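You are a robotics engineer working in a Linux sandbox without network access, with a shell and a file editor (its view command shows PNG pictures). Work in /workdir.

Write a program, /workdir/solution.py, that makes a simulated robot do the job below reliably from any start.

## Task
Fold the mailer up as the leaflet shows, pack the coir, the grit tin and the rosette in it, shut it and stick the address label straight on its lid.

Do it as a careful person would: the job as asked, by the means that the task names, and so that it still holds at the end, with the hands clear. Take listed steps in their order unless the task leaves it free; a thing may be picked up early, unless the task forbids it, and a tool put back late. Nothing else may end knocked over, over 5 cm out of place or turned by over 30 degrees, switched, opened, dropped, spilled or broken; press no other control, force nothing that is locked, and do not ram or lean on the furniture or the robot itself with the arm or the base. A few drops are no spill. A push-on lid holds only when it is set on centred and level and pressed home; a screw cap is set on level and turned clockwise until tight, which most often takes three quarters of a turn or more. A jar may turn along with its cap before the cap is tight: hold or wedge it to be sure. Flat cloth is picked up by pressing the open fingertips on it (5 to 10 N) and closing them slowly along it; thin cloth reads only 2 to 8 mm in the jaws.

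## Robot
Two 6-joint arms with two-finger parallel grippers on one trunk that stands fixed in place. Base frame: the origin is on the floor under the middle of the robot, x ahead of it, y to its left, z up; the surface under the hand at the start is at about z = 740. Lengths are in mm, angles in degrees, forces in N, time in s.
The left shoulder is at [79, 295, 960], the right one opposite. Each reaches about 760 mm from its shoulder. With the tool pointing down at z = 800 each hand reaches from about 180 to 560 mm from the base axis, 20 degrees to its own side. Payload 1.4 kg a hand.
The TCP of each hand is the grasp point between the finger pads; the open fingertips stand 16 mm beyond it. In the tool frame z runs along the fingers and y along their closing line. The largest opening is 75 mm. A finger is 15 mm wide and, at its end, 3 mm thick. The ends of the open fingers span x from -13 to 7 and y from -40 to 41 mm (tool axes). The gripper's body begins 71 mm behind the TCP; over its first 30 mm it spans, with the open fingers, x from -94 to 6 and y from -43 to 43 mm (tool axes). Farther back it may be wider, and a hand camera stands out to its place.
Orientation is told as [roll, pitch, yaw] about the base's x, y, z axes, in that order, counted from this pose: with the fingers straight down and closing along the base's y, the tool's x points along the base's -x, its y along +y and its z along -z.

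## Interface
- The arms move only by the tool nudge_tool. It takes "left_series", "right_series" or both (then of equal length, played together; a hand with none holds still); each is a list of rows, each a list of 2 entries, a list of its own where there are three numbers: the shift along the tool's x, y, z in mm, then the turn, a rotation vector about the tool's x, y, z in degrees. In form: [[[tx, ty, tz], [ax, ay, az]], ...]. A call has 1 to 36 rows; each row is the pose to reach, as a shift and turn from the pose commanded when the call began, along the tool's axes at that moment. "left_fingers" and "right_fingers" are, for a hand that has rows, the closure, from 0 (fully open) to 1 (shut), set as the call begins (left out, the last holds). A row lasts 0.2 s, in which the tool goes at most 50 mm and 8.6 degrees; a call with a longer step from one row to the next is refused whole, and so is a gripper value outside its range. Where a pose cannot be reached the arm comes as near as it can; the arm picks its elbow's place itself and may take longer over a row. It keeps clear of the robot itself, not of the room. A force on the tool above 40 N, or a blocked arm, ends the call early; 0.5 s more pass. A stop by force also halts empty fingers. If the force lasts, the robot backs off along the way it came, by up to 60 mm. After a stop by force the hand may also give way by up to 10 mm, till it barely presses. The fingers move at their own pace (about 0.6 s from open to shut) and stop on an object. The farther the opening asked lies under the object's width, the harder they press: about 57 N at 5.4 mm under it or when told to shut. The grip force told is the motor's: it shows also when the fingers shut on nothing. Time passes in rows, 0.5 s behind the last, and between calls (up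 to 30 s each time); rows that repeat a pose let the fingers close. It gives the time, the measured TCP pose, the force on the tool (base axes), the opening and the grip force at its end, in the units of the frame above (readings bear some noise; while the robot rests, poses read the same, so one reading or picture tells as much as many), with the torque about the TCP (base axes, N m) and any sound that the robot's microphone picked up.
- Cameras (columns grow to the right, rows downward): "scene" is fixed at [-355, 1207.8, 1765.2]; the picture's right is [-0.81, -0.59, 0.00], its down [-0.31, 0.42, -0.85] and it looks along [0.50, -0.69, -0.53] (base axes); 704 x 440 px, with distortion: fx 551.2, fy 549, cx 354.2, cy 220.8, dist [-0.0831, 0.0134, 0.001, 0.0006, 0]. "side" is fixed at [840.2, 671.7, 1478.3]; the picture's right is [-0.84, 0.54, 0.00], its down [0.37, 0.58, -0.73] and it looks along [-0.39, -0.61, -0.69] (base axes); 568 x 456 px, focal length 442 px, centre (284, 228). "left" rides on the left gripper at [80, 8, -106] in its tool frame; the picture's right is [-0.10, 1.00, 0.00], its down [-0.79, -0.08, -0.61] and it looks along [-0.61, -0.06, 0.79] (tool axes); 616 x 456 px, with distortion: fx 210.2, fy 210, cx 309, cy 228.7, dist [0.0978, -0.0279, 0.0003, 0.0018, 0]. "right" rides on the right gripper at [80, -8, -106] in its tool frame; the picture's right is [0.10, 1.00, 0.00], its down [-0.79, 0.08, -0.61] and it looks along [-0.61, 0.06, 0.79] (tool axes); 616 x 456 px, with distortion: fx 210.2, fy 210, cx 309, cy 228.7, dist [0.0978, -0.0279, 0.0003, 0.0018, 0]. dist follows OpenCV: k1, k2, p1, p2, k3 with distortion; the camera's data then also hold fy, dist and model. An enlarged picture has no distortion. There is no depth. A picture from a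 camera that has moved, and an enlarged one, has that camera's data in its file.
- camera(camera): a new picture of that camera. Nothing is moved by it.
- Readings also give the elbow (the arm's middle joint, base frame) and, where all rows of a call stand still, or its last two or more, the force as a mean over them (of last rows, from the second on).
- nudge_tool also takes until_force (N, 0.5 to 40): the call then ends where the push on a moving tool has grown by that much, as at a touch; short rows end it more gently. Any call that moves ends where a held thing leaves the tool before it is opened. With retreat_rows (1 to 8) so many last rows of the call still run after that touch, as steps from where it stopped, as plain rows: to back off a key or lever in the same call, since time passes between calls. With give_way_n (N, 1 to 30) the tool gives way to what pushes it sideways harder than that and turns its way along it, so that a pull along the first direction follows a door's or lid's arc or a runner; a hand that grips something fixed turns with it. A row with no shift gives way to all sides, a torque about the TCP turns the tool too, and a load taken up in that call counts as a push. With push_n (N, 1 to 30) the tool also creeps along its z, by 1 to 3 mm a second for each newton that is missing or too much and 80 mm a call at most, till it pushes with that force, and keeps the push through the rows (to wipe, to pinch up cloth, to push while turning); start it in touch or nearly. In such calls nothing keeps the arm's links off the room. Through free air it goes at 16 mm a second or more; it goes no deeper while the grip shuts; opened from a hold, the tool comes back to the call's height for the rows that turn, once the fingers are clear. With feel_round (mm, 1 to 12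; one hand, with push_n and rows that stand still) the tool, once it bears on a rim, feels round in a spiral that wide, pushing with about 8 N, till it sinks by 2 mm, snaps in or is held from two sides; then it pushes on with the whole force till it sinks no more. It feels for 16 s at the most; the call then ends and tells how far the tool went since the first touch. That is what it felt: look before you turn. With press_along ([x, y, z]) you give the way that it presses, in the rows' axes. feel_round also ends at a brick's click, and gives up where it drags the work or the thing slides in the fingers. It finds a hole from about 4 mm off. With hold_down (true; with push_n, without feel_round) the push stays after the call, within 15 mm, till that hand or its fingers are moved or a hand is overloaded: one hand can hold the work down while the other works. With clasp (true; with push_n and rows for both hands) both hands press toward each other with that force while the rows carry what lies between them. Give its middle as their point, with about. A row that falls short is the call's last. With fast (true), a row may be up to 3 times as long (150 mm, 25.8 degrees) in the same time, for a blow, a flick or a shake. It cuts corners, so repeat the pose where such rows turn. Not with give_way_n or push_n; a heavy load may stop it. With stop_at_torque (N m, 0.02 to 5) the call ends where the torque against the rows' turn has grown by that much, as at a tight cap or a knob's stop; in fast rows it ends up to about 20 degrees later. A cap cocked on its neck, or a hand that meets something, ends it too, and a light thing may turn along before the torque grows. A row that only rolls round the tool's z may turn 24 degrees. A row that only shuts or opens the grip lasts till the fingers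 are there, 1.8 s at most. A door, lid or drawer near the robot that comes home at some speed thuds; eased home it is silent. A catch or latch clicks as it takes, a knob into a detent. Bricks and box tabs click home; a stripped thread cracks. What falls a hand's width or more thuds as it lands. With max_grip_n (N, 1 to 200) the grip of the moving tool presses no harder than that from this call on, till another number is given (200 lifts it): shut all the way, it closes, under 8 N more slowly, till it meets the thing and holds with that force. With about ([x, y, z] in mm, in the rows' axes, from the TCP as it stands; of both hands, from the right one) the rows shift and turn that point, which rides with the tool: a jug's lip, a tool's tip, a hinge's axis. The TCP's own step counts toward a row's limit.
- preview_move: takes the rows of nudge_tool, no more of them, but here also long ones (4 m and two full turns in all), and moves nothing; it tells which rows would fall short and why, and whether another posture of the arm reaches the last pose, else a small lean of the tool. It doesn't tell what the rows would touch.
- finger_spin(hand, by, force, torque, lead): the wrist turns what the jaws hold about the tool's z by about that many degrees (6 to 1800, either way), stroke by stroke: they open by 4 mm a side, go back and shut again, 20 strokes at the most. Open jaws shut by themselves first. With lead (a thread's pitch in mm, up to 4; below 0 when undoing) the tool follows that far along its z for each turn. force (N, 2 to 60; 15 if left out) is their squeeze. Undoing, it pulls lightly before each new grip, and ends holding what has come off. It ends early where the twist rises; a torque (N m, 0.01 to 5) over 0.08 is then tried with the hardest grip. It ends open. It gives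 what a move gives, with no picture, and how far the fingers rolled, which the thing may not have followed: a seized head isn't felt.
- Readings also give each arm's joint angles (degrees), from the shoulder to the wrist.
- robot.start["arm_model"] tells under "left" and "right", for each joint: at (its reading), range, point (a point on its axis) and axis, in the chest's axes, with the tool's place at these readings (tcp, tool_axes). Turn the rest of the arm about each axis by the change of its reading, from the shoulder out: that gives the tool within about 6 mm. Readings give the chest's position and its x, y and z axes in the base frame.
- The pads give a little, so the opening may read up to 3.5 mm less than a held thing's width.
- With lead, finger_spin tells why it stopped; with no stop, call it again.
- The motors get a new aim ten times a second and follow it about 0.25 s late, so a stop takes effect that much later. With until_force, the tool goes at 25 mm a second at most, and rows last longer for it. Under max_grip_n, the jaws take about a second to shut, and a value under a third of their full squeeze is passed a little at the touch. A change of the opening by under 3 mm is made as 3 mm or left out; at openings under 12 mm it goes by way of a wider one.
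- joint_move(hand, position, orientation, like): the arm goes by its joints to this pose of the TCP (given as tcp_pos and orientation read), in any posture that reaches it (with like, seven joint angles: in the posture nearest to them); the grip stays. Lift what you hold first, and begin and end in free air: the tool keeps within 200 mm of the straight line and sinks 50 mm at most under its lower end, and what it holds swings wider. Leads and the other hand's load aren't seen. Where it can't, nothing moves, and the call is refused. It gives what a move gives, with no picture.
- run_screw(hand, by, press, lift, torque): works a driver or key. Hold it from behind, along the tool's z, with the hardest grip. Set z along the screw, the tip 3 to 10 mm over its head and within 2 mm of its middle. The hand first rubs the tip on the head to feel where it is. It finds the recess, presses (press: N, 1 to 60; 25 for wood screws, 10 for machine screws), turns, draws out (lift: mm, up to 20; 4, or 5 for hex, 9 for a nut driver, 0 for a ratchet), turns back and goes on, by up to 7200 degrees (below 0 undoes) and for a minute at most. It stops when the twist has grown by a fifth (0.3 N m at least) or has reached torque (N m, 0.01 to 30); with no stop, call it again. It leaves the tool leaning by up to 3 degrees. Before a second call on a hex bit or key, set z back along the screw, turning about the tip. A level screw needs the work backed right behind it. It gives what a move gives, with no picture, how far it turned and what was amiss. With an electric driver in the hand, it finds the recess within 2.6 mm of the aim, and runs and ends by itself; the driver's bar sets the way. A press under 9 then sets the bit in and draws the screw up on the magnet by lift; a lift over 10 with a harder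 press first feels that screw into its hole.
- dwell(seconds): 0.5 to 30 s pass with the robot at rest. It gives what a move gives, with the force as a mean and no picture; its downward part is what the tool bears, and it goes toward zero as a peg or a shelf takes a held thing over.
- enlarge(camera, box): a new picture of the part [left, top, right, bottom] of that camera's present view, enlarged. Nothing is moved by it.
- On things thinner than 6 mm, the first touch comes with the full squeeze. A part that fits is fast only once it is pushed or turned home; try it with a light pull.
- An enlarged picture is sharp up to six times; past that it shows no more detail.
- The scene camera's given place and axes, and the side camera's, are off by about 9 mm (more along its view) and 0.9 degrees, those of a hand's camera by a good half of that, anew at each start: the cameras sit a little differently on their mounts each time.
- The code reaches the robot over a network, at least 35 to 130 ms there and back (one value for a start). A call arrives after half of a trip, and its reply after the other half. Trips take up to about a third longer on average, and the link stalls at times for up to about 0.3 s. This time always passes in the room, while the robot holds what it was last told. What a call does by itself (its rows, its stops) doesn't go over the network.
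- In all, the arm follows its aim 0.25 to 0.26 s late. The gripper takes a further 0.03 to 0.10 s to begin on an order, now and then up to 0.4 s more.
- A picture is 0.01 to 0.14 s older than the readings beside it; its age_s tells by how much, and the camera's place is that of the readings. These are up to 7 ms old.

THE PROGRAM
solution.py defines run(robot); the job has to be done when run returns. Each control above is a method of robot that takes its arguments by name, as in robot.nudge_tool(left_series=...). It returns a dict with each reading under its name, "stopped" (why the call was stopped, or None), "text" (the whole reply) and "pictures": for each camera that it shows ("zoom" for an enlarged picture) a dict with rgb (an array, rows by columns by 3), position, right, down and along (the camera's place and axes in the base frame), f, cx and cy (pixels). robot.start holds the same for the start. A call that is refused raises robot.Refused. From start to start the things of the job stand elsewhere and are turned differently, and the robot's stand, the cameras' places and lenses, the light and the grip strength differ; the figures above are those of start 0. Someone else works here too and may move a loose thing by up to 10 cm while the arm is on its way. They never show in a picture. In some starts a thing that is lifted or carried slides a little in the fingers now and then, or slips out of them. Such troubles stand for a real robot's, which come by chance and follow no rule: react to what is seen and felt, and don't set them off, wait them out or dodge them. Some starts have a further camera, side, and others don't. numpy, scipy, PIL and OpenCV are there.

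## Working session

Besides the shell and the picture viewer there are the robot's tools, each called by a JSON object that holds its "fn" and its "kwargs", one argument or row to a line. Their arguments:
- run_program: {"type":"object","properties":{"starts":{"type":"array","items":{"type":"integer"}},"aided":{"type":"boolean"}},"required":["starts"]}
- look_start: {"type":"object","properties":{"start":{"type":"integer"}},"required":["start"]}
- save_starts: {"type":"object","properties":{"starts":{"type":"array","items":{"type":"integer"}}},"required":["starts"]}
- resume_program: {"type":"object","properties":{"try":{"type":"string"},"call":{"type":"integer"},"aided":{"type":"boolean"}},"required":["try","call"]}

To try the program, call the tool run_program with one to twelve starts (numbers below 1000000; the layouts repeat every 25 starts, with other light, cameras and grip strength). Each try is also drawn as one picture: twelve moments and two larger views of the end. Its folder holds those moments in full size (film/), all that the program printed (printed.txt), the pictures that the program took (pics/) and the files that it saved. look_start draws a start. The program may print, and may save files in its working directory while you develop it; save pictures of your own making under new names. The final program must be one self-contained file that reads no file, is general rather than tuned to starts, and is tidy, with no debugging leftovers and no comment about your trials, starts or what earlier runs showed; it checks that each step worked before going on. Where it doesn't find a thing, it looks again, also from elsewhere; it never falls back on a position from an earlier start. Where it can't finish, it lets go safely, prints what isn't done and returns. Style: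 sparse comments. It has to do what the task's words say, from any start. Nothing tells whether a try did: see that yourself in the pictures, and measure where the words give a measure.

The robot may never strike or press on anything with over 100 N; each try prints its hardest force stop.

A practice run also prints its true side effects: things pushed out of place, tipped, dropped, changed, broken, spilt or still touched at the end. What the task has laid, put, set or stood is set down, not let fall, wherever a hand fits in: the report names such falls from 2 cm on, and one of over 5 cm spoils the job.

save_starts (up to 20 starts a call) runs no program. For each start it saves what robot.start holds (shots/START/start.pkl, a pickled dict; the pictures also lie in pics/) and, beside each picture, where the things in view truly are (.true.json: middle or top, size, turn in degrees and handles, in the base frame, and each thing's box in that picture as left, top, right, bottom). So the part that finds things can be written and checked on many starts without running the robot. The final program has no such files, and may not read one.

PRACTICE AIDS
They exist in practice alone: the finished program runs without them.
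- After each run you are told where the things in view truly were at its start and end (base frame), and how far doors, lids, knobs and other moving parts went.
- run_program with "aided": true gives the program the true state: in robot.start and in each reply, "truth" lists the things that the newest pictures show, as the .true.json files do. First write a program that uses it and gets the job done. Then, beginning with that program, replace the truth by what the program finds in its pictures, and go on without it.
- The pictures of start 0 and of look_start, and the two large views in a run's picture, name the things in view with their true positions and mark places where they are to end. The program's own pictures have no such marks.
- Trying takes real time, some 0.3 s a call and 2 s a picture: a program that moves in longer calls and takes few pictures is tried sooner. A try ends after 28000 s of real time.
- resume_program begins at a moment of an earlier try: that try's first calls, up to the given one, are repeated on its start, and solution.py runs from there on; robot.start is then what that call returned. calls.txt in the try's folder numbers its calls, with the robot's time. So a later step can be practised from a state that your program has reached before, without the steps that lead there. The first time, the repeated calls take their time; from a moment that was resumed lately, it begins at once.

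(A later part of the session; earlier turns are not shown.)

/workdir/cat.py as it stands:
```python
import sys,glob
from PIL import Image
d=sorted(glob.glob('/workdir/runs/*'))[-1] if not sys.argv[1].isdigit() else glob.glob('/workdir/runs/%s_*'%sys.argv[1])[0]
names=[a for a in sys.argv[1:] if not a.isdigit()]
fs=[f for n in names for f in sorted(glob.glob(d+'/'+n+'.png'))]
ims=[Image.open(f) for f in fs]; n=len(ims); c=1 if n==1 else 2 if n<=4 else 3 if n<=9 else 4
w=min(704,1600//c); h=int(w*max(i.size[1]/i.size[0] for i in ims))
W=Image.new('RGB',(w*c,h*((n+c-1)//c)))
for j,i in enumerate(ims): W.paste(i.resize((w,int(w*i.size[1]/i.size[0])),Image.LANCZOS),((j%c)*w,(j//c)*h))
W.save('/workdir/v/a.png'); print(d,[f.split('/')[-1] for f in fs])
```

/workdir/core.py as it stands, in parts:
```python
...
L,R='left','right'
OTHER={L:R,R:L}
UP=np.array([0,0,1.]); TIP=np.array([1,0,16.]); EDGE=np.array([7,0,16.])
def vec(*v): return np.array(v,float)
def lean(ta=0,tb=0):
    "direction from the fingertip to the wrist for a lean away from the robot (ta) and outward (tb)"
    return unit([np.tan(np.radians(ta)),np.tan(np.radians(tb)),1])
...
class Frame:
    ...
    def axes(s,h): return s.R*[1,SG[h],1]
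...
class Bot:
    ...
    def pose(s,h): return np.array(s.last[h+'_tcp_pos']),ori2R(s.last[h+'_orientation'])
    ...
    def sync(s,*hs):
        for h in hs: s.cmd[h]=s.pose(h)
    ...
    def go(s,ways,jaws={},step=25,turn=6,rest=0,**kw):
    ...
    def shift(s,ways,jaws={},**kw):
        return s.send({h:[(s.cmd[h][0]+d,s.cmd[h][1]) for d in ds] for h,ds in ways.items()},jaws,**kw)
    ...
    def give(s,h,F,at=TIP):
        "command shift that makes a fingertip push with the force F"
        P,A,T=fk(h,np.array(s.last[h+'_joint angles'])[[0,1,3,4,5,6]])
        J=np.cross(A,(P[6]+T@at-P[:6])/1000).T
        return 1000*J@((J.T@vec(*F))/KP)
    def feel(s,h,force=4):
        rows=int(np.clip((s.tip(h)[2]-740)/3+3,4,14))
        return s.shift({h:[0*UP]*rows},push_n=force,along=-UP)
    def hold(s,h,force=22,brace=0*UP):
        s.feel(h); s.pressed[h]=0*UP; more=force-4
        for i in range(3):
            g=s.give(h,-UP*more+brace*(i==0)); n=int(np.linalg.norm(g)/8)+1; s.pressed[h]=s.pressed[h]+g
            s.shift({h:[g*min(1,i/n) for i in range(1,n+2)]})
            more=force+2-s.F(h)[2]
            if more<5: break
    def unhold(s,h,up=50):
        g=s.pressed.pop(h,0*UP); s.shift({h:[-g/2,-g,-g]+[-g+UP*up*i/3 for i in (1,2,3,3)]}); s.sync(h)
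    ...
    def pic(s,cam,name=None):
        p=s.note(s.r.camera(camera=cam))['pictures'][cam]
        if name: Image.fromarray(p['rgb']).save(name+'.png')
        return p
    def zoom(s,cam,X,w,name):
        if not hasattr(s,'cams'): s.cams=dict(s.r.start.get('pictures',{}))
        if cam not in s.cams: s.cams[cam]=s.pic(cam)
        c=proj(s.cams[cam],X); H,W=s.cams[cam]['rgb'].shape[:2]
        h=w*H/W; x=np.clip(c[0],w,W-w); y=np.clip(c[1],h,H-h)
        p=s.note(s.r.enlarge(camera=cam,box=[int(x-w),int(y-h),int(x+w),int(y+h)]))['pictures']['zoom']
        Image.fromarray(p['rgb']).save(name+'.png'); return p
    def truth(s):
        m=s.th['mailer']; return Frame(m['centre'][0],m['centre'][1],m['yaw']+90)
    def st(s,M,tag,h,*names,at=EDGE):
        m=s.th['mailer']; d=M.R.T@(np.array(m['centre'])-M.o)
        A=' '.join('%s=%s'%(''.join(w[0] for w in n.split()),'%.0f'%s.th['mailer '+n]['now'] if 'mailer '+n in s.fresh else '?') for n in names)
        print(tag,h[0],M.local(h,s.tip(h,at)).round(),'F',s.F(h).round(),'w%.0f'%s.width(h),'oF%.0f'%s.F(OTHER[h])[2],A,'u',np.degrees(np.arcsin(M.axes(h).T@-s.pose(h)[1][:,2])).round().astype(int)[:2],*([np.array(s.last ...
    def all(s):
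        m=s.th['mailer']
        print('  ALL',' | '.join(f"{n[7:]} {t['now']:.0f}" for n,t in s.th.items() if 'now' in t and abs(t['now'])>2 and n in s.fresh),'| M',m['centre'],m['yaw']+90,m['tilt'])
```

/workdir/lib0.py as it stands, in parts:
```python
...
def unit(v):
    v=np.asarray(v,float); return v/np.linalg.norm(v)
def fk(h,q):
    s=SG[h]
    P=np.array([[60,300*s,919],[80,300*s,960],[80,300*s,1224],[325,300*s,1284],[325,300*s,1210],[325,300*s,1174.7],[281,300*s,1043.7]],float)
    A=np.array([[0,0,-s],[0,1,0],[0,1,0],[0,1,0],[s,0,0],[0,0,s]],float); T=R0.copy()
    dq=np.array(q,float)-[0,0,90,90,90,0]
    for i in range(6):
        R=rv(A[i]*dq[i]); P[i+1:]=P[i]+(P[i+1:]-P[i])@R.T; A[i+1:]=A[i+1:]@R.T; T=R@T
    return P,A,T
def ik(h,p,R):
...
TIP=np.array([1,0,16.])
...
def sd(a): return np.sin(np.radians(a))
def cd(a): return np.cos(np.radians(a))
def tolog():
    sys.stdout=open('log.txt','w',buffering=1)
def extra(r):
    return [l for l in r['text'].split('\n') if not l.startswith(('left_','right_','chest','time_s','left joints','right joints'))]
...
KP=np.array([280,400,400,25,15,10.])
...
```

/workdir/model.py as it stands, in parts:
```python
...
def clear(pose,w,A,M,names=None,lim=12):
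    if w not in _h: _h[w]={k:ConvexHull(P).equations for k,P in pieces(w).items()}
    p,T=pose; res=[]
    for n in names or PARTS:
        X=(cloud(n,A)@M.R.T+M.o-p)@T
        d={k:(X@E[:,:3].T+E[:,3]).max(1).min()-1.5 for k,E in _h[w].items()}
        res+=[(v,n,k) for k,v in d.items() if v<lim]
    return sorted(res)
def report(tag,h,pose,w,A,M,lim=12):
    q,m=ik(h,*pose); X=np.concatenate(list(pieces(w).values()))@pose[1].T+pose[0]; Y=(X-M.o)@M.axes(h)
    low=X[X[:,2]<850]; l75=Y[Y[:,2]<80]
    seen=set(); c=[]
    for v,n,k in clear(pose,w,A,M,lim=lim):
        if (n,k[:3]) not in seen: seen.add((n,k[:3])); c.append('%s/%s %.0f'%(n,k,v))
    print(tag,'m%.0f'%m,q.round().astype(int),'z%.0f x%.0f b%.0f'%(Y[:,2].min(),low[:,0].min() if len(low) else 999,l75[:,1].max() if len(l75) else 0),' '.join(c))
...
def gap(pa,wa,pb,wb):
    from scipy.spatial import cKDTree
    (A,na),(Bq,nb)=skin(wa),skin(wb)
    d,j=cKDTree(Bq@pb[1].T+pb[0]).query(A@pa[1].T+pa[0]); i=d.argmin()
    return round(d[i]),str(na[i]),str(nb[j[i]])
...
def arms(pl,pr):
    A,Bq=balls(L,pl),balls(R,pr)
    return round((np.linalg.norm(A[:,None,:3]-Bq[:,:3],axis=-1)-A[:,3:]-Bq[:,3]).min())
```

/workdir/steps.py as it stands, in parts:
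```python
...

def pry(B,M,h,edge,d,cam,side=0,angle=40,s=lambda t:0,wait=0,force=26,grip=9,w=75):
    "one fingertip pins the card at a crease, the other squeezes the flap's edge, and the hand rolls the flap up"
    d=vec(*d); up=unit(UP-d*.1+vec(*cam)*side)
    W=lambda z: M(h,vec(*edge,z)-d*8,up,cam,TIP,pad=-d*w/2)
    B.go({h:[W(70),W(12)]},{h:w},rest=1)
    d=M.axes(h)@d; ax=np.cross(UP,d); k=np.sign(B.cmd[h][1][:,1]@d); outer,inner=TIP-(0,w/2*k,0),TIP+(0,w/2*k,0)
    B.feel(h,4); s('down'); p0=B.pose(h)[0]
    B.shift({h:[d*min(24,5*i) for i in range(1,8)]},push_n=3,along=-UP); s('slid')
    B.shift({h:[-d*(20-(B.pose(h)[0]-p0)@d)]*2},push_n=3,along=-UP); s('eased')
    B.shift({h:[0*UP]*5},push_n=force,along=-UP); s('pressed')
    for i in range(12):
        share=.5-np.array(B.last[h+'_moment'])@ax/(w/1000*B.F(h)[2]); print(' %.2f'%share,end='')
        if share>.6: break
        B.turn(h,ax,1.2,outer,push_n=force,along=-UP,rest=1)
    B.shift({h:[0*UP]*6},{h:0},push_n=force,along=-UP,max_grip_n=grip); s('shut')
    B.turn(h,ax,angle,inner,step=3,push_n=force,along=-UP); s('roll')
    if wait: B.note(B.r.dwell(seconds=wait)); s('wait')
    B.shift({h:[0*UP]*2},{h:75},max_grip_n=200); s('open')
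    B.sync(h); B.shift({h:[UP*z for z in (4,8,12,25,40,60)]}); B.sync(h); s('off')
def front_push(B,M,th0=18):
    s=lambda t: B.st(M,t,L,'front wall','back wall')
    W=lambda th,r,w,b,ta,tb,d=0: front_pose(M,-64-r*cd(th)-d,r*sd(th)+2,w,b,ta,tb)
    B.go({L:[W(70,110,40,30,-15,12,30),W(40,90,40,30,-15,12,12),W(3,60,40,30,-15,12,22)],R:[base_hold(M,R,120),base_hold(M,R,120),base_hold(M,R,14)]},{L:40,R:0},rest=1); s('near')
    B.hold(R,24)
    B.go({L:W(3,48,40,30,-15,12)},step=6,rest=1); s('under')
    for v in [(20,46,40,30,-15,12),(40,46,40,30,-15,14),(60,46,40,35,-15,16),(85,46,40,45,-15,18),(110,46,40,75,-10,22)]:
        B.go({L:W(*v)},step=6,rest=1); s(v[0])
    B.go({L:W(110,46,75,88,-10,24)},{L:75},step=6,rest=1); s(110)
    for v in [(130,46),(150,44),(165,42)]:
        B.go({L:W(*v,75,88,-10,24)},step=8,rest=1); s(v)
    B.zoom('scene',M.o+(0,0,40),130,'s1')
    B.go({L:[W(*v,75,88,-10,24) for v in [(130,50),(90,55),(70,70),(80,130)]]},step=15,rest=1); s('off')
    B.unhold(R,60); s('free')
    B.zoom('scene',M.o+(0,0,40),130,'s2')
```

```bash
cd /workdir; ./lg; python3 cat.py 's?'
```

```text
  ALL left lid wing 2 | M [390.0, 7.0, 741.0] 2.0 0
down l [-107.   19.    7.] F [-0.  1.  3.] w74 oF-2 fw=0 u [-5  8] M 0 0 1 r0 t0
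slid l [-94.  20.   3.] F [-7.  2.  7.] w75 oF-2 fw=0 u [-3  8] M 0 0 1 r0 t0
eased l [-95.  19.   3.] F [ 2. -3.  9.] w74 oF-2 fw=0 u [-4  8] M 0 0 1 r0 t0
pressed l [-96.  21.   1.] F [-0.  0. 25.] w74 oF-2 fw=0 u [-3  7] M 0 0 1 r0 t0
 -0.09 0.06 -0.00 0.50 1.07shut l [-93.  21.  -0.] F [-7. -3. 26.] w71 oF-1 fw=0 u [0 7] M 0 0 2 r0 t0
  STOP stopped in row 15 (left hand): the force on the tool passed its limit at 40 N (the readings are from after the stop); th
roll l [-90.  18.  27.] F [ 2. -2.  4.] w52 oF-0 fw=12 u [41  9] M -4 1 1 r0 t0
wait l [-90.  18.  24.] F [-2.  1.  1.] w0 oF-0 fw=12 u [41  9] M -5 1 1 r0 t0
open l [-101.   18.   37.] F [ 3. -3.  5.] w74 oF0 fw=8 u [44  9] M -5 1 2 r0 t0
  SHORT left  (row 6: joint 4 at its end (1 is at the shoulder); short by 19.0 mm and 0.0 degrees)
off l [-95.  19.  61.] F [ 8. -6. -2.] w75 oF0 fw=11 u [41  9] M -5 1 1 r0 t0
later l [-95.  24.  61.] F [ 3. -2. -2.] w75 oF-0 fw=11 u [41  9] M -5 1 1 r0 t0
near l [-129.   32.   14.] F [0. 0. 3.] w40 oF3 fw=11 bw=66 u [-14  11] M 0 0 1 r0 t0
under l [-104.   32.   10.] F [-8.  4.  3.] w40 oF27 fw=11 bw=66 u [-12  11] M 0 0 1 r0 t0
20 l [-100.   34.   20.] F [-4. -1. -4.] w40 oF26 fw=19 bw=66 u [-12  11] M 1 1 1 r-1 t0
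40 l [-90.  37.  35.] F [-4.  0. -6.] w40 oF25 fw=32 bw=66 u [-12  12] M 4 3 2 r-2 t0
60 l [-72.  39.  47.] F [-0. -1. -2.] w40 oF25 fw=15 bw=67 u [-14  15] M 10 6 1 r-5 t0
85 l [-50.  49.  55.] F [-1. -1. -3.] w40 oF25 fw=15 bw=67 u [-14  16] M 10 6 1 r-5 t0
110 l [-26.  77.  52.] F [-4.  2.  0.] w40 oF24 fw=15 bw=67 u [-10  21] M 10 6 1 r-5 t0
110 l [-9. 90. 55.] F [-0.  0. -2.] w75 oF24 fw=15 bw=67 u [-10  23] M 10 6 1 r-5 t0
(130, 46) l [ 2. 90. 47.] F [-5.  1.  1.] w75 oF24 fw=15 bw=67 u [-9 23] M 10 6 1 r-5 t0
(150, 44) l [ 9. 92. 34.] F [-5.  2.  2.] w75 oF24 fw=15 bw=67 u [-9 23] M 10 6 1 r-5 t0
(165, 42) l [12. 91. 23.] F [-4.  2.  2.] w75 oF24 fw=15 bw=67 u [-9 23] M 10 6 1 r-5 t0
off l [-49.  87. 139.] F [ 0. -0. -3.] w75 oF24 fw=15 bw=67 u [-9 24] M 11 6 1 r-5 t0
free l [-50.  87. 139.] F [ 1.  1. -3.] w75 oF-5 fw=15 bw=67 u [-9 24] M 11 7 1 r-5 t0
77 193.2 s enlarge
/workdir/runs/061_start15 ['s1.png', 's2.png']
```

```bash
cd /workdir; cat > t1.py <<'E'
from model import *
from steps import *
import itertools
M=Frame(400,7,2)
def P(th,r,w,b,ta,tb,cam=(0,1,0)): return M(L,(-64-r*cd(th),b,r*sd(th)+2),lean(ta,tb),cam,EDGE,pad=(-w/2,0,0))
res=[]
for ah,bh,ta,tb,az in itertools.product((30,45),(10,25),(-8,0,8),(25,35,45),(0,-30,-60,30)):
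    H=M(R,(ah,bh,3),lean(ta,tb),(sd(az),cd(az),0))
    q,m=ik(R,*H)
    if m<4: continue
    c=clear(H,0,dict(back=70),M,['back','lid','beR','wingR'],30); c=c[0][0] if c else 30
    if c<8: continue
    for pa,pb in itertools.product((-15,-25),(20,30)):
        p=P(140,50,30,36,pa,pb); g=gap(p,30,H,0); ar=arms(p,H)
        res.append((min(g[0],ar),ah,bh,ta,tb,az,pa,pb,round(m),round(c),g,ar))
res.sort(reverse=True)
for r in res[:12]: print(r)
print([r for r in res if r[2]==10][:5])
E
python3 t1.py
```

```text
(10, 30, 25, -8, 45, 0, -25, 30, 52, 12, (10, 'fin+', 'root+'), 49)
(9, 30, 25, -8, 45, 0, -15, 30, 52, 12, (9, 'fin+', 'root+'), 42)
(3, 30, 25, 0, 35, 0, -25, 30, 58, 9, (3, 'fin+', 'body'), 43)
(1, 45, 25, -8, 25, 0, -25, 30, 61, 8, (1, 'fin+', 'body'), 29)
(1, 30, 25, 0, 35, 0, -15, 30, 58, 9, (1, 'fin+', 'body'), 33)
(1, 30, 25, 0, 35, 0, -25, 20, 58, 9, (1, 'fin+', 'body'), 30)
(1, 30, 25, 0, 25, 0, -15, 30, 53, 11, (1, 'root+', 'body'), 18)
(1, 30, 25, 0, 25, 0, -25, 30, 53, 11, (1, 'fin+', 'body'), 30)
(1, 30, 25, -8, 45, 0, -15, 20, 52, 12, (1, 'root+', 'body'), 26)
(1, 30, 25, -8, 45, 0, -25, 20, 52, 12, (1, 'root+', 'body'), 34)
(1, 30, 25, -8, 35, 0, -15, 30, 61, 15, (1, 'fin+', 'root+'), 24)
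(1, 30, 25, -8, 35, 0, -25, 30, 61, 15, (1, 'fin+', 'root+'), 32)
[(1, 30, 10, 0, 35, 0, -15, 30, 58, 9, (1, 'fin+', 'body'), 22), (1, 30, 10, 0, 35, 0, -25, 30, 58, 9, (1, 'fin+', 'body'), 33), (1, 30, 10, 0, 35, 0, -25, 20, 58, 9, (1, 'fin+', 'body'), 22), (1, 30, 10, 0, 25, 0, -25, 30, 49, 11, (1, 'fin+', 'body'), 22), (1, 30, 10, 0, 25, 0, -25, 20, 49, 11, (1, 'root+', 'body'), 6)]
```

```bash
cd /workdir; cat > t1.py <<'E'
from model import *
from steps import *
import itertools
M=Frame(400,7,2)
def P(th,r,w,b,ta,tb,cam=(0,1,0)): return M(L,(-64-r*cd(th),b,r*sd(th)+2),lean(ta,tb),cam,EDGE,pad=(-w/2,0,0))
res=[]
Hs=[]
for ah,bh,ta,tb,az in itertools.product((20,35,50),(0,20),(-16,-8,0,8),(30,42,52),(0,-20,-40,20)):
    H=M(R,(ah,bh,3),lean(ta,tb),(sd(az),cd(az),0))
    q,m=ik(R,*H)
    if m<4: continue
    c=clear(H,0,dict(back=70),M,['back','lid','beR','wingR','outerR','innerR'],30); c=[v for v in c if not v[2].startswith('tip')]; c=c[0][0] if c else 30
    if c<10: continue
    Hs.append((H,ah,bh,ta,tb,az,round(m),round(c)))
print(len(Hs))
for H,*v in Hs:
    for pa,pb,az in itertools.product((-18,),(25,40),(0,25,50)):
        p=P(140,50,30,36,pa,pb,(sd(az),cd(az),0))
        if ik(L,*p)[1]<4: continue
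        g=gap(p,30,H,0); ar=arms(p,H)
        res.append((min(g[0],ar),*v,pa,pb,az,g,ar))
res.sort(reverse=True)
for r in res[:8]: print(r)
print()
for r in [r for r in res if r[2]==0][:8]: print(r)
E
time python3 t1.py
```

```text
25
(35, 20, 20, 0, 42, 0, 51, 12, -18, 40, 50, (35, 'fin+', 'body'), 76)
(23, 20, 20, 8, 30, 0, 46, 10, -18, 40, 50, (23, 'fin+', 'body'), 70)
(23, 20, 20, -8, 30, -20, 67, 15, -18, 40, 50, (23, 'fin+', 'body'), 62)
(20, 20, 20, -8, 30, -20, 67, 15, -18, 40, 25, (20, 'root+', 'body'), 48)
(19, 35, 20, -16, 30, -20, 70, 17, -18, 40, 50, (19, 'fin+', 'body'), 60)
(19, 20, 20, 0, 42, 0, 51, 12, -18, 40, 25, (19, 'fin+', 'body'), 63)
(19, 20, 0, 0, 42, 0, 52, 12, -18, 40, 50, (19, 'fin+', 'body'), 61)
(18, 20, 20, 8, 30, 0, 46, 10, -18, 40, 25, (18, 'fin+', 'body'), 56)

(19, 20, 0, 0, 42, 0, 52, 12, -18, 40, 50, (19, 'fin+', 'body'), 61)
(13, 20, 0, -8, 30, -20, 65, 15, -18, 40, 50, (13, 'fin+', 'body'), 49)
(11, 35, 0, -16, 30, -20, 72, 17, -18, 40, 50, (11, 'fin+', 'body'), 47)
(11, 20, 0, 8, 30, 0, 42, 10, -18, 40, 50, (11, 'fin+', 'body'), 58)
(9, 20, 0, -8, 30, -20, 65, 15, -18, 40, 25, (9, 'fin+', 'body'), 35)
(8, 20, 0, 0, 42, 0, 52, 12, -18, 40, 25, (8, 'fin+', 'body'), 48)
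(7, 20, 0, 8, 30, 0, 42, 10, -18, 40, 25, (7, 'fin+', 'body'), 44)
(7, 20, 0, 8, 30, 0, 42, 10, -18, 25, 50, (7, 'fin+', 'body'), 46)
real	0m3.001s
user	0m3.174s
sys	0m0.024s
```

```bash
cd /workdir; cat >> core.py <<'E'
def lead(h,pose,F,at=EDGE):
    "the command that brings a fingertip to this pose against the force F"
    P,A,T=fk(h,ik(h,*pose)[0]); J=np.cross(A,(P[6]+T@at-P[:6])/1000).T
    return pose[0]+1000*J@((J.T@F)/KP),pose[1]
E
python3 - <<'E'
s=open('steps.py').read()
i=s.index("def front_push")
s=s[:i]+'''def front_push(B,M):
    s=lambda t: B.st(M,t,L,'front wall','back wall')
    def W(a,z,fa=0,fz=0,tb=15,az=0,b=34):
        c=vec(sd(az),cd(az),0)
        return lead(L,M(L,(a,b,z),lean(-18,tb),c,EDGE,pad=np.cross(UP,c)*15),M.R@(fa,0,fz))
    H=lambda z: M(R,(20,10,z),lean(-8,30),(-sd(20),cd(20),0))
    B.go({L:[W(-125,100),W(-144,60),W(-144,8)],R:[H(120),H(120),H(14)]},{L:30,R:0},rest=1); s('near')
    B.hold(R,26)
    B.go({L:W(-130,2,5)},step=6,rest=1); s('under')
    for v in [(-126,15,6,3),(-117,27,6,3),(-97,33,6,3,20),(-78,42,6.5,2,25,10),(-64,48,6.3,0,30,25,30),(-38,45,5,-3,38,50,26),(-21,30,3.3,-4.7,38,55,26),(-15,20,2,-5.5,38,55,26)]:
        B.go({L:W(*v)},step=6,rest=1); s(v[:2])
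    B.zoom('scene',M.o+(0,0,40),130,'s1')
    B.go({L:[W(*v) for v in [(-42,48,0,0,38,50,26),(-70,50,0,0,30,25,30),(-100,60,0,0,20),(-100,130)]]},step=15,rest=1); s('off')
    B.unhold(R,60); s('free')
    B.zoom('scene',M.o+(0,0,40),130,'s2')
'''
s=s.replace("force=26,grip=9","force=24,grip=9")
s=s.replace("B.sync(h); B.shift({h:[UP*z for z in (4,8,12,25,40,60)]}); B.sync(h); s('off')","B.sync(h); B.shift({h:[(UP-d*.4)*z for z in (4,8,12,25,40)]}); B.sync(h); s('off')")
open('steps.py','w').write(s)
E
cat > solution.py <<'E'
import sys; sys.path.insert(0,'/workdir')
from steps import *
def run(robot):
    tolog(); B=Bot(robot); B.pic('scene'); M=B.truth(); B.all()
    p,T=B.cmd[L]; B.go({L:(p+M.R@(-80,20,60),T)})
    pry(B,M,L,(-133.5,22),(1,0,0),(0,1,0),side=.12,angle=34,wait=25,s=lambda t: B.st(M,t,L,'front wall',at=TIP))
    front_push(B,B.truth())
E
```

```text
(no output)
```

{"fn": "resume_program", "kwargs": {
  "try": "042_start15",
  "call": 41,
  "aided": true
}}

```text
start 15: the program ran to its end; ended at 180 s after 32 calls; force stops 0; side effects: none; picture: runs/062_start15/film.png
truly, at the start (base frame, mm): mailer middle [368.0, 19.0, 741.0], turned -91.0 degrees; coir middle [482.0, 425.0, 760.0], turned -83.0 degrees; mailer inside top [372.0, 19.0, 743.0], turned -91.0 degrees; grit tin middle [398.0, 415.0, 760.0], turned -83.0 degrees; rosette middle [315.0, 407.0, 766.0], turned -83.0 degrees; address label middle [375.0, -320.0, 815.0], turned -100.0 degrees; mailer right front ear middle [269.0, -109.0, 741.0], turned to -0.0 degrees (shut 90.0, open 0.0); mailer front wall middle [269.0, 20.0, 741.0], turned to 0.0 degrees (shut 90.0, open 0.0); mailer right outer wall middle [366.0, -119.0, 741.0], turned to 0.0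 degrees (shut 90.0, open 0.0); mailer right wall top middle [365.0, -157.0, 741.0], turned to 0.0 degrees (shut 90.0, open 0.0); mailer right inner wall middle [365.0, -194.0, 741.0], turned to 0.0 degrees (shut 90.0, open 0.0); mailer left front ear middle [272.0, 149.0, 741.0], turned to -0.0 degrees (shut 90.0, open 0.0); mailer right back ear middle [463.0, -111.0, 741.0], turned to 0.0 degrees (shut 90.0, open 0.0); mailer back wall middle [466.0, 18.0, 741.0], turned to -0.0 degrees (shut 90.0, open 0.0); mailer left outer wall middle [369.0, 157.0, 741.0], turned to 0.0 degrees (shut 90.0, open 0.0); goods board middle [398.0, 415.0, 744.0], turned -83.0 degrees
truly, at the end (base frame, mm): mailer middle [392.0, 13.0, 741.0], turned -90.0 degrees; coir middle [482.0, 425.0, 760.0], turned -83.0 degrees; mailer inside top [396.0, 13.0, 743.0], turned -90.0 degrees; grit tin middle [398.0, 415.0, 760.0], turned -83.0 degrees; rosette middle [315.0, 407.0, 766.0], turned -83.0 degrees; address label middle [375.0, -320.0, 815.0], turned -100.0 degrees; mailer back wall middle [466.0, 12.0, 775.0], turned to 73.1 degrees (shut 90.0, open 0.0); mailer lid middle [493.0, 12.0, 868.0], turned to 0.6 degrees (shut 90.0, open 0.0); mailer front wall middle [319.0, 13.0, 775.0], turned to 75.2 degrees (shut 90.0, open 0.0); mailer right back ear middle [466.0, -116.0, 773.0], turned to -1.1 degrees (shut 90.0, open 0.0); mailer right outer wall middle [392.0, -125.0, 742.0], turned to 0.0 degrees (shut 90.0, open 0.0); mailer right lid wing middle [493.0, -106.0, 868.0], turned to 0.3 degrees (shut 90.0, open 0.0); mailer right front ear middle [316.0, -116.0, 773.0], turned to -6.1 degrees (shut 90.0, open 0.0); mailer right wall top middle [392.0, -163.0, 742.0],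 turned to -0.1 degrees (shut 90.0, open 0.0); mailer left front ear middle [317.0, 141.0, 773.0], turned to -6.1 degrees (shut 90.0, open 0.0); mailer left back ear middle [466.0, 141.0, 773.0], turned to -1.1 degrees (shut 90.0, open 0.0)
truly, parts that move: mailer right front ear turns from 90 (shut) to 0 (open) degrees: -0 at the start, -20.4 to 1.3 on the way, -6.1 at the end; mailer front wall turns from 90 (shut) to 0 (open) degrees: 0 at the start, 0 to 144.4 on the way, 75.2 at the end; mailer right outer wall turns from 90 (shut) to 0 (open) degrees: 0 at the start, 0 to 0.1 on the way, 0 at the end; mailer right wall top turns from 90 (shut) to 0 (open) degrees: 0 at the start, -0.2 to 0 on the way, -0.1 at the end; mailer right inner wall turns from 90 (shut) to 0 (open) degrees: 0 at the start, 0 to 0.1 on the way, 0.1 at the end; mailer left front ear turns from 90 (shut) to 0 (open) degrees: -0 at the start, -20.4 to 1.3 on the way, -6.1 at the end; mailer right back ear turns from 90 (shut) to 0 (open) degrees: 0 at the start, -1.2 to 0 on the way, -1.1 at the end; mailer back wall turns from 90 (shut) to 0 (open) degrees: -0 at the start, -0 to 73.4 on the way, 73.1 at the end
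```

```bash
cd /workdir; ./lg; python3 cat.py 's?'
```

```text
  ALL left lid wing 2 | M [390.0, 7.0, 741.0] 2.0 0
down l [-107.   20.    7.] F [-0.  0.  3.] w74 oF-2 fw=0 u [-5  8] M 0 0 1 r0 t0
slid l [-93.  20.   3.] F [-6.  2.  6.] w75 oF-2 fw=0 u [-3  8] M 0 0 1 r0 t0
eased l [-95.  20.   3.] F [ 2. -3.  8.] w74 oF-2 fw=0 u [-3  8] M 0 0 1 r0 t0
pressed l [-96.  20.   1.] F [-1.  1. 24.] w74 oF-2 fw=0 u [-3  8] M 0 0 1 r0 t0
 -0.05 0.06 0.05 0.75shut l [-93.  21.  -0.] F [-5. -2. 25.] w71 oF-1 fw=0 u [-1  7] M -1 0 2 r0 t0
roll l [-96.  21.  23.] F [ 2. -2. 25.] w65 oF-0 fw=35 u [34  8] M -2 1 1 r0 t0
wait l [-96.  21.  23.] F [ 3. -1. 26.] w65 oF-1 fw=35 u [34  7] M -2 2 1 r0 t0
open l [-99.  21.  26.] F [ 3. -2. 27.] w74 oF-1 fw=13 u [36  8] M -2 2 2 r0 t0
off l [-105.   21.   38.] F [ 6. -4. -2.] w75 oF-0 fw=13 u [32  7] M -3 2 1 r0 t0
near l [-130.   36.   14.] F [0. 1. 3.] w29 oF2 fw=13 bw=73 u [-17  14] M 0 0 1 r0 t0
under l [-107.   35.   11.] F [-6.  5.  2.] w30 oF28 fw=15 bw=73 u [-17  14] M 0 0 1 r0 t0
(-126, 15) l [-103.   35.   23.] F [-6. -1. -5.] w30 oF28 fw=25 bw=73 u [-15  14] M 0 0 1 r0 t0
(-117, 27) l [-96.  35.  34.] F [-6. -1. -5.] w30 oF28 fw=36 bw=73 u [-15  14] M 0 0 1 r0 t0
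(-97, 33) l [-84.  40.  39.] F [-4. -3. -2.] w30 oF25 fw=45 bw=73 u [-12  18] M 4 2 1 r-2 t0
(-78, 42) l [-58.  36.  51.] F [-0. -6. -2.] w30 oF26 fw=70 bw=73 u [-14  22] M 4 2 1 r-2 t0
(-64, 48) l [-52.  32.  54.] F [ 0. -4. -4.] w30 oF25 fw=77 bw=73 u [-12  27] M 4 2 1 r-2 t0
(-38, 45) l [-32.  27.  51.] F [-3.  1.  5.] w30 oF26 fw=106 bw=73 u [-13  35] M 4 2 1 r-2 t0
(-21, 30) l [-18.  20.  35.] F [-5.  0.  6.] w29 oF26 fw=132 bw=73 u [-13  38] M 4 2 1 r-2 t0
(-15, 20) l [-13.  20.  28.] F [-8.  6. 16.] w29 oF26 fw=144 bw=73 u [-14  38] M 4 2 1 r-2 t0
off l [-84.  31. 134.] F [-0.  2. -3.] w29 oF26 fw=75 bw=73 u [-18  15] M 4 3 1 r-2 t0
free l [-85.  32. 135.] F [-0.  1. -3.] w29 oF-4 fw=75 bw=73 u [-18  15] M 5 4 1 r-2 t0
73 180.3 s enlarge
/workdir/runs/062_start15 ['s1.png', 's2.png']
```

View /workdir/v/a.png

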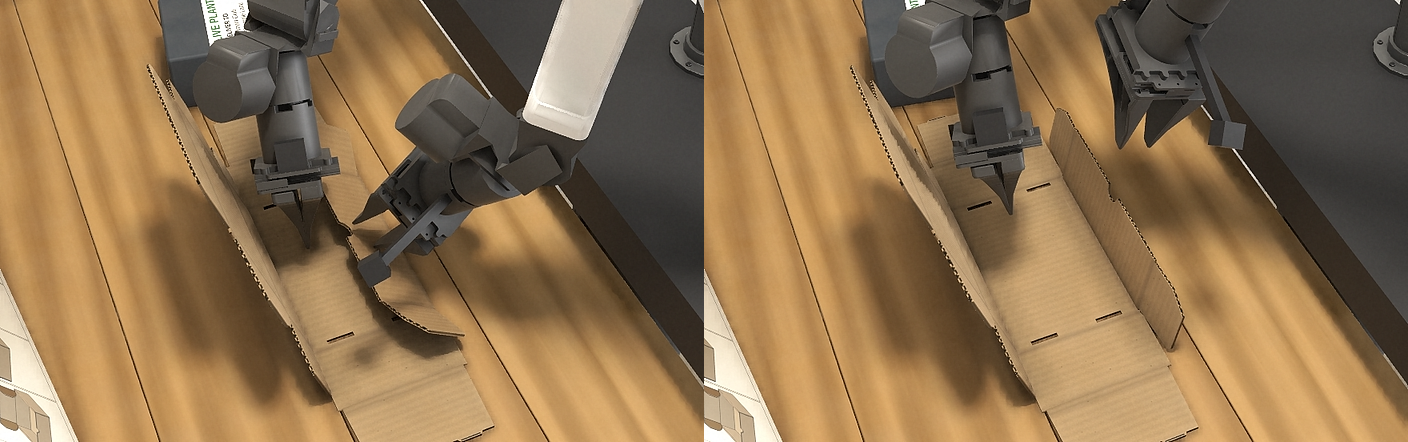

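```bash
cd /workdir; cat >> steps.py <<'E'
def heading(c): return vec(sd(c),cd(c),0)
def ear_pose(M,h,e,eps,r,wall=78,z=32,off=4,c=205,ta=-6,tb=12,F=0):
    "e is -1 for a front ear and 1 for a back ear"
    n=vec(-e*cd(eps),-sd(eps),0); p=vec(e*(64+z/np.tan(np.radians(wall))-r*sd(eps)),100+r*cd(eps),z)-n*off
    return lead(h,M(h,p,lean(ta,tb),heading(c),vec(4,0,16)),M.axes(h)@n*F)
E
cat > t1.py <<'E'
from model import *
from steps import *
M=Frame(392,13,0)
for H in [M(R,(10,10,3),lean(-8,30),heading(-20))]:
  for e,nm in ((-1,'feL'),(1,'beL')):
    for eps,r,off,c,ta,tb in [(0,52,20,205,-6,14),(20,50,6,205,-6,14),(45,46,6,205,-6,14),(90,44,6,205,-8,18),(120,44,6,205,-8,22),(145,44,6,205,-8,25)]:
        p=ear_pose(M,L,e,eps,r,78,32,off,c,ta,tb); A={'front':78,'back':75,nm:eps}
        report('%s %d %s %d'%(nm,eps,gap(p,0,H,0),arms(p,H)),L,p,0,A,M,lim=15)
report('H',R,H,0,A,M,20)
E
python3 t1.py
```

```text
feL 0 (122, 'body', 'body') 174 m33 [ 11  15 142  14  78  76] z30 x256 b268 feL/tip- 6 feL/fin- 7
feL 20 (99, 'cam', 'body') 162 m40 [ 11  20 135  17  77  76] z30 x287 b265 feL/tip- -3 feL/fin- -2
feL 45 (78, 'cam', 'body') 147 m41 [ 12  23 130  18  78  77] z30 x304 b253 feL/fin- -1 feL/tip- -0
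feL 90 (59, 'cam', 'body') 120 m38 [ 15  26 127  14  75  80] z29 x318 b234 feL/tip- 0 feL/fin- 5
feL 120 (51, 'body', 'body') 103 m35 [ 18  27 128  11  72  83] z29 x315 b214 feL/tip+ 0 feL/fin+ 7
feL 145 (40, 'body', 'body') 94 m33 [ 20  27 130   6  69  85] z28 x305 b199 feL/tip+ 1 feL/fin+ 4 front/fin+ 11 front/root+ 14 front/tip+ 15
beL 0 (70, 'cam', 'root+') 174 m47 [ 7 45 91 36 77 71] z30 x437 b268 beL/tip+ 1 beL/fin+ 1 wingL/root- 7 wingL/body 9 wingL/fin- 10
beL 20 (59, 'cam', 'body') 162 m46 [  8  39 102  31  77  72] z30 x406 b265 beL/tip+ -4 beL/fin- -3 wingL/body 3
beL 45 (45, 'cam', 'body') 146 m43 [ 10  36 107  29  77  75] z30 x389 b253 beL/tip+ -2 beL/fin+ -2 wingL/body 11
beL 90 (25, 'cam', 'body') 119 m40 [ 13  34 113  21  74  78] z29 x371 b234 beL/tip+ 1 beL/fin- 5 wingL/body 15
beL 120 (22, 'cam', 'body') 102 m38 [ 15  36 112  19  71  80] z29 x375 b214 beL/tip- 2 wingL/body 5 beL/fin- 8
beL 145 (19, 'cam', 'body') 93 m38 [ 16  39 108  18  68  80] z28 x386 b199 wingL/body -9 beL/tip- 2 wingL/fin- 4 wingL/neck 6 wingL/root- 6 lid/body 10 beL/fin- 11 back/tip- 12 back/fin- 13
H m69 [ 37  42 103  10  71 -28] z-0 x331 b167 base/tip+ -2 feR/cam 11 base/fin+ 14 lid/body 15
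```

```bash
cd /workdir; cat >> steps.py <<'E'
def hold_pose(M,h,z): return M(h,(10,10,z),lean(-8,30),heading(-20))
def ears(B,M,h):
    o=OTHER[h]
    B.go({h:M(h,(-90,165,130),lean(-6,8),heading(205)),o:[hold_pose(M,o,130),hold_pose(M,o,14)]},{h:0,o:0},rest=1); B.hold(o,26)
    for e,n in ((-1,'front'),(1,'back')):
        s=lambda t: B.st(M,t,h,'%s %s ear'%(h,n),n+' wall',at=vec(4,0,16))
        c=198 if e<0 else 190
        P=lambda eps,r,off=4,F=2,z=36: ear_pose(M,h,e,eps,r,78,z,off,c,-6-max(0,e)*eps/13,8+eps/10,F)
        B.go({h:[P(0,52,22,0,100),P(0,50,22,0)] if e<0 else [P(20,80,-20,0,85),P(0,82,22,0,85),P(0,80,22,0),P(0,52,22,0)]},rest=1); s('start')
        for w in [[(20,48),(45,46)],[(70,45),(90,44)],[(120,44)],[(145,44)]]:
            B.go({h:[P(*v) for v in w]},step=8,rest=1); s(w[-1])
        B.go({h:[P(110,44,4,0),P(70,48,8,0),P(55,55,12,0),P(55,55,12,0,90)]},step=15,rest=1); s('off')
    B.zoom('scene',M.o+(0,0,40),130,'s'+h)
    B.unhold(o,110)
E
cat > solution.py <<'E'
import sys; sys.path.insert(0,'/workdir')
from steps import *
def run(robot):
    tolog(); B=Bot(robot); B.pic('scene'); M=B.truth(); B.all()
    B.shift({R:[UP*25,UP*50]})
    ears(B,M,L); ears(B,B.truth(),R); B.all()
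E
```

```text
(no output)
```

{"fn": "resume_program", "kwargs": {
  "try": "062_start15",
  "call": 73,
  "aided": true
}}

```text
start 15: the program ran to its end; ended at 261 s after 37 calls; force stops 0; side effects: none; picture: runs/063_start15/film.png
truly, at the start (base frame, mm): mailer middle [368.0, 19.0, 741.0], turned -91.0 degrees; coir middle [482.0, 425.0, 760.0], turned -83.0 degrees; mailer inside top [372.0, 19.0, 743.0], turned -91.0 degrees; grit tin middle [398.0, 415.0, 760.0], turned -83.0 degrees; rosette middle [315.0, 407.0, 766.0], turned -83.0 degrees; address label middle [375.0, -320.0, 815.0], turned -100.0 degrees; mailer right front ear middle [269.0, -109.0, 741.0], turned to -0.0 degrees (shut 90.0, open 0.0); mailer front wall middle [269.0, 20.0, 741.0], turned to 0.0 degrees (shut 90.0, open 0.0); mailer right outer wall middle [366.0, -119.0, 741.0], turned to 0.0 degrees (shut 90.0, open 0.0); mailer right wall top middle [365.0, -157.0, 741.0], turned to 0.0 degrees (shut 90.0, open 0.0); mailer right inner wall middle [365.0, -194.0, 741.0], turned to 0.0 degrees (shut 90.0, open 0.0); mailer left front ear middle [272.0, 149.0, 741.0], turned to -0.0 degrees (shut 90.0, open 0.0); mailer right back ear middle [463.0, -111.0, 741.0], turned to 0.0 degrees (shut 90.0, open 0.0); mailer back wall middle [466.0, 18.0, 741.0], turned to -0.0 degrees (shut 90.0, open 0.0); mailer left outer wall middle [369.0, 157.0, 741.0], turned to 0.0 degrees (shut 90.0, open 0.0); goods board middle [398.0, 415.0, 744.0], turned -83.0 degrees
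truly, at the end (base frame, mm): mailer middle [396.0, 10.0, 741.0], turned -90.0 degrees; coir middle [482.0, 425.0, 760.0], turned -83.0 degrees; mailer inside top [400.0, 10.0, 743.0], turned -90.0 degrees; grit tin middle [398.0, 415.0, 760.0], turned -83.0 degrees; rosette middle [315.0, 407.0, 766.0], turned -83.0 degrees; address label middle [375.0, -320.0, 815.0], turned -100.0 degrees; mailer right back ear middle [473.0, -119.0, 772.0], turned to 0.5 degrees (shut 90.0, open 0.0); mailer right lid wing middle [514.0, -108.0, 862.0], turned to 0.3 degrees (shut 90.0, open 0.0); mailer right outer wall middle [396.0, -128.0, 742.0], turned to 0.0 degrees (shut 90.0, open 0.0); mailer right wall top middle [396.0, -166.0, 742.0], turned to -0.1 degrees (shut 90.0, open 0.0); mailer right front ear middle [342.0, -99.0, 783.0], turned to 70.8 degrees (shut 90.0, open 0.0); mailer lid middle [514.0, 10.0, 861.0], turned to -1.5 degrees (shut 90.0, open 0.0); mailer back wall middle [474.0, 10.0, 773.0], turned to 66.2 degrees (shut 90.0, open 0.0); mailer front wall middle [318.0, 10.0, 773.0], turned to 65.2 degrees (shut 90.0, open 0.0); mailer right inner wall middle [395.0, -203.0, 742.0], turned to 0.1 degrees (shut 90.0, open 0.0); mailer left front ear middle [343.0, 120.0, 783.0], turned to 70.2 degrees (shut 90.0, open 0.0)
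truly, parts that move: mailer right front ear turns from 90 (shut) to 0 (open) degrees: -0 at the start, -20.4 to 139.3 on the way, 70.8 at the end; mailer front wall turns from 90 (shut) to 0 (open) degrees: 0 at the start, 0 to 144.4 on the way, 65.2 at the end; mailer right outer wall turns from 90 (shut) to 0 (open) degrees: 0 at the start, 0 to 0.1 on the way, 0 at the end; mailer right wall top turns from 90 (shut) to 0 (open) degrees: 0 at the start, -0.2 to 0 on the way, -0.1 at the end; mailer right inner wall turns from 90 (shut) to 0 (open) degrees: 0 at the start, 0 to 0.1 on the way, 0.1 at the end; mailer left front ear turns from 90 (shut) to 0 (open) degrees: -0 at the start, -20.4 to 137.6 on the way, 70.2 at the end; mailer right back ear turns from 90 (shut) to 0 (open) degrees: 0 at the start, -3.1 to 0.5 on the way, 0.5 at the end; mailer back wall turns from 90 (shut) to 0 (open) degrees: -0 at the start, -0 to 82.8 on the way, 66.2 at the end
```

```bash
cd /workdir; ./lg; python3 cat.py 's*t'
```

```text
  ALL back wall 73 | front wall 75 | right front ear -6 | left front ear -6 | M [392.0, 13.0, 741.0] 0.0 0
start l [-98. 155.  38.] F [-2. -0.  2.] w0 oF25 lfe=-6 fw=75 u [-6  7] M 0 0 1 r0 t0
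(45, 46) l [-43. 141.  37.] F [-5.  3.  2.] w0 oF24 lfe=32 fw=89 u [-5 10] M 0 0 1 r0 t0
(90, 44) l [-33. 110.  38.] F [-5.  4.  2.] w0 oF25 lfe=80 fw=84 u [-5 14] M 0 0 1 r0 t0
(120, 44) l [-35.  86.  38.] F [2. 2. 2.] w0 oF24 lfe=114 fw=69 u [-6 18] M 0 0 1 r0 t0
(145, 44) l [-47.  72.  36.] F [ 4.  1. -1.] w0 oF24 lfe=138 fw=64 u [-6 20] M 0 0 1 r0 t0
off l [-46. 143.  91.] F [-0.  1. -3.] w0 oF24 lfe=70 fw=64 u [-6 13] M 0 0 1 r0 t0
start l [ 89. 156.  40.] F [-8.  1.  2.] w0 oF24 lbe=-1 bw=73 u [-6  8] M 0 0 1 r0 t0
(45, 46) l [ 36. 140.  37.] F [ 5.  0. -2.] w0 oF25 lbe=47 bw=83 u [-9 11] M 0 0 1 r0 t0
(90, 44) l [ 24. 109.  36.] F [ 6.  0. -3.] w0 oF24 lbe=83 bw=80 u [-12  15] M 0 0 1 r0 t0
(120, 44) l [31. 87. 37.] F [-1.  2.  2.] w0 oF23 lbe=109 bw=70 u [-14  17] M 0 0 1 r0 t0
(145, 44) l [44. 73. 38.] F [-5.  2.  2.] w0 oF24 lbe=129 bw=65 u [-15  20] M 0 0 1 r0 t0
off l [ 45. 143.  92.] F [-0. -0. -4.] w0 oF24 lbe=65 bw=65 u [-10  13] M 0 0 1 r0 t0
start r [-99. 151.  42.] F [-0.  1.  4.] w0 oF25 rfe=-6 fw=64 u [-5  8] M 0 0 1 r0 t0
(45, 46) r [-40. 140.  38.] F [-5. -2.  1.] w0 oF25 rfe=32 fw=88 u [-6 10] M 0 0 1 r0 t0
(90, 44) r [-33. 108.  37.] F [-5. -4.  3.] w0 oF24 rfe=73 fw=82 u [-5 15] M 0 0 1 r0 t0
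(120, 44) r [-36.  85.  38.] F [ 2. -2.  3.] w0 oF24 rfe=109 fw=71 u [-6 18] M 0 0 1 r0 t0
(145, 44) r [-49.  70.  36.] F [ 5. -0. -2.] w0 oF24 rfe=139 fw=65 u [-6 21] M 0 0 1 r0 t0
off r [-47. 143.  91.] F [ 2. -0. -4.] w0 oF24 rfe=71 fw=65 u [-5 13] M 0 0 1 r0 t0
start r [ 90. 158.  37.] F [-6. -4.  2.] w0 oF24 rbe=-3 bw=65 u [-6  7] M 0 0 1 r0 t0
(45, 46) r [ 33. 137.  36.] F [ 6.  1. -3.] w0 oF24 rbe=0 bw=66 u [-8 11] M 0 0 1 r0 t0
(90, 44) r [ 23. 104.  36.] F [ 3. -1. -3.] w0 oF24 rbe=0 bw=66 u [-12  15] M 0 0 1 r0 t0
(120, 44) r [32. 82. 40.] F [ 0. -1.  4.] w0 oF23 rbe=0 bw=66 u [-14  19] M 0 0 1 r0 t0
(145, 44) r [44. 69. 39.] F [-5. -3.  3.] w0 oF24 rbe=0 bw=66 u [-16  20] M 0 0 1 r0 t0
off r [ 44. 142.  90.] F [ 1.  1. -4.] w0 oF23 rbe=0 bw=66 u [-10  13] M 0 0 1 r0 t0
  ALL back wall 66 | front wall 65 | right front ear 71 | left front ear 70 | M [396.0, 10.0, 741.0] 0.0 0
110 260.5 s nudge_tool
/workdir/runs/063_start15 ['sleft.png', 'sright.png']
```

```bash
cd /workdir; python3 - <<'E'
s=open('steps.py').read()
s=s.replace("[P(20,80,-20,0,85),P(0,82,22,0,85),P(0,80,22,0),P(0,52,22,0)]","[P(20,80,-20,0,85),P(0,82,42,0,85),P(0,80,42,0),P(0,52,42,0),P(0,50,10,0)]")
s=s.replace("def ears(B,M,h):","def ears(B,M,h,which=((-1,'front'),(1,'back'))):").replace("for e,n in ((-1,'front'),(1,'back')):","for e,n in which:")
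s+='''def mid_hold(M,h,z): return M(h,(-25,35,z),lean(-10,12))
def side_pose(M,h,b,z,tb,w=0,F=(0,0),k=-1,ta=-10,a=-8):
    "k is -1 for the inner finger and 1 for the outer one"
    up=unit(vec(0,sd(tb),cd(tb))+(np.tan(np.radians(ta)),0,0))
    return lead(h,M(h,(a,b,z),up,at=TIP,pad=vec(0,k*cd(tb),-k*sd(tb))*(w/2+1e-3)),M.axes(h)@vec(0,*F),TIP)
def side_wall(B,M,h):
    o=OTHER[h]; s=lambda t: B.st(M,t,h,h+' outer wall',h+' wall top',h+' inner wall',h+' front ear',h+' back ear','front wall','back wall',at=TIP)
    S=lambda *a,**k: side_pose(M,h,*a,**k)
    B.go({h:[S(258,120,7,ta=0),S(258,12,7,ta=0)],o:[mid_hold(M,o,120),mid_hold(M,o,14)]},{h:0,o:0},rest=1); B.hold(o,26)
    B.feel(h,4); s('down'); d=-M.axes(h)[:,1]
    B.shift({h:[d*min(28,7*i) for i in range(1,7)]},push_n=3,along=-UP); s('pre')
    p,T=B.cmd[h]; up=B.give(h,UP*5)[2]
    for w in [(3,6,10,15),(20,25,30),(35,40)]:
        B.go({h:[(p+d*144*(1-cd(t))+UP*(144*sd(t)+up),T) for t in w]},step=8); s(w[-1])
    B.sync(h)
    for v in [(180,96,20,0,(-2,1)),(140,116,30,0,(-2,0)),(106,124,40,0,(-3,0))]:
        B.go({h:S(*v)},step=10,rest=1); s(v[:2])
    B.go({h:S(106,124,45,75,(-3,0))},{h:75},rest=1); s('open')
    B.zoom('scene',M.o+(0,0,40),130,'s1')
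    for v in [(72,108,45,75,(-3,-2)),(54,74,45,75,(0,-4))]:
        B.go({h:S(*v)},step=8,rest=1); s(v[:2])
    B.zoom('scene',M.o+(0,0,40),130,'s2')
    for w,tb in [(60,36),(45,27),(30,16),(18,6),(0,0)]:
        B.go({h:S(105,24,tb,max(w,10),(-4,0),1)},{h:w},rest=2,max_grip_n=30); s(w); print(extra(B.last)[:2])
    B.zoom('scene',M.o+(0,0,40),130,'s3')
    B.go({h:S(100,24,0,0)},{h:40},rest=2,max_grip_n=200); s('open')
    B.go({h:S(100,110,0,0)},rest=1); s('up')
    B.unhold(o,110); s('free')
    B.zoom('scene',M.o+(0,0,40),130,'s4')
'''
open('steps.py','w').write(s)
E
cat > solution.py <<'E'
import sys; sys.path.insert(0,'/workdir')
from steps import *
def run(robot):
    tolog(); B=Bot(robot); B.pic('scene'); M=B.truth(); B.all()
    ears(B,B.truth(),R,[(1,'back')]); B.all()
    side_wall(B,B.truth(),L)
E
```

```text
(no output)
```

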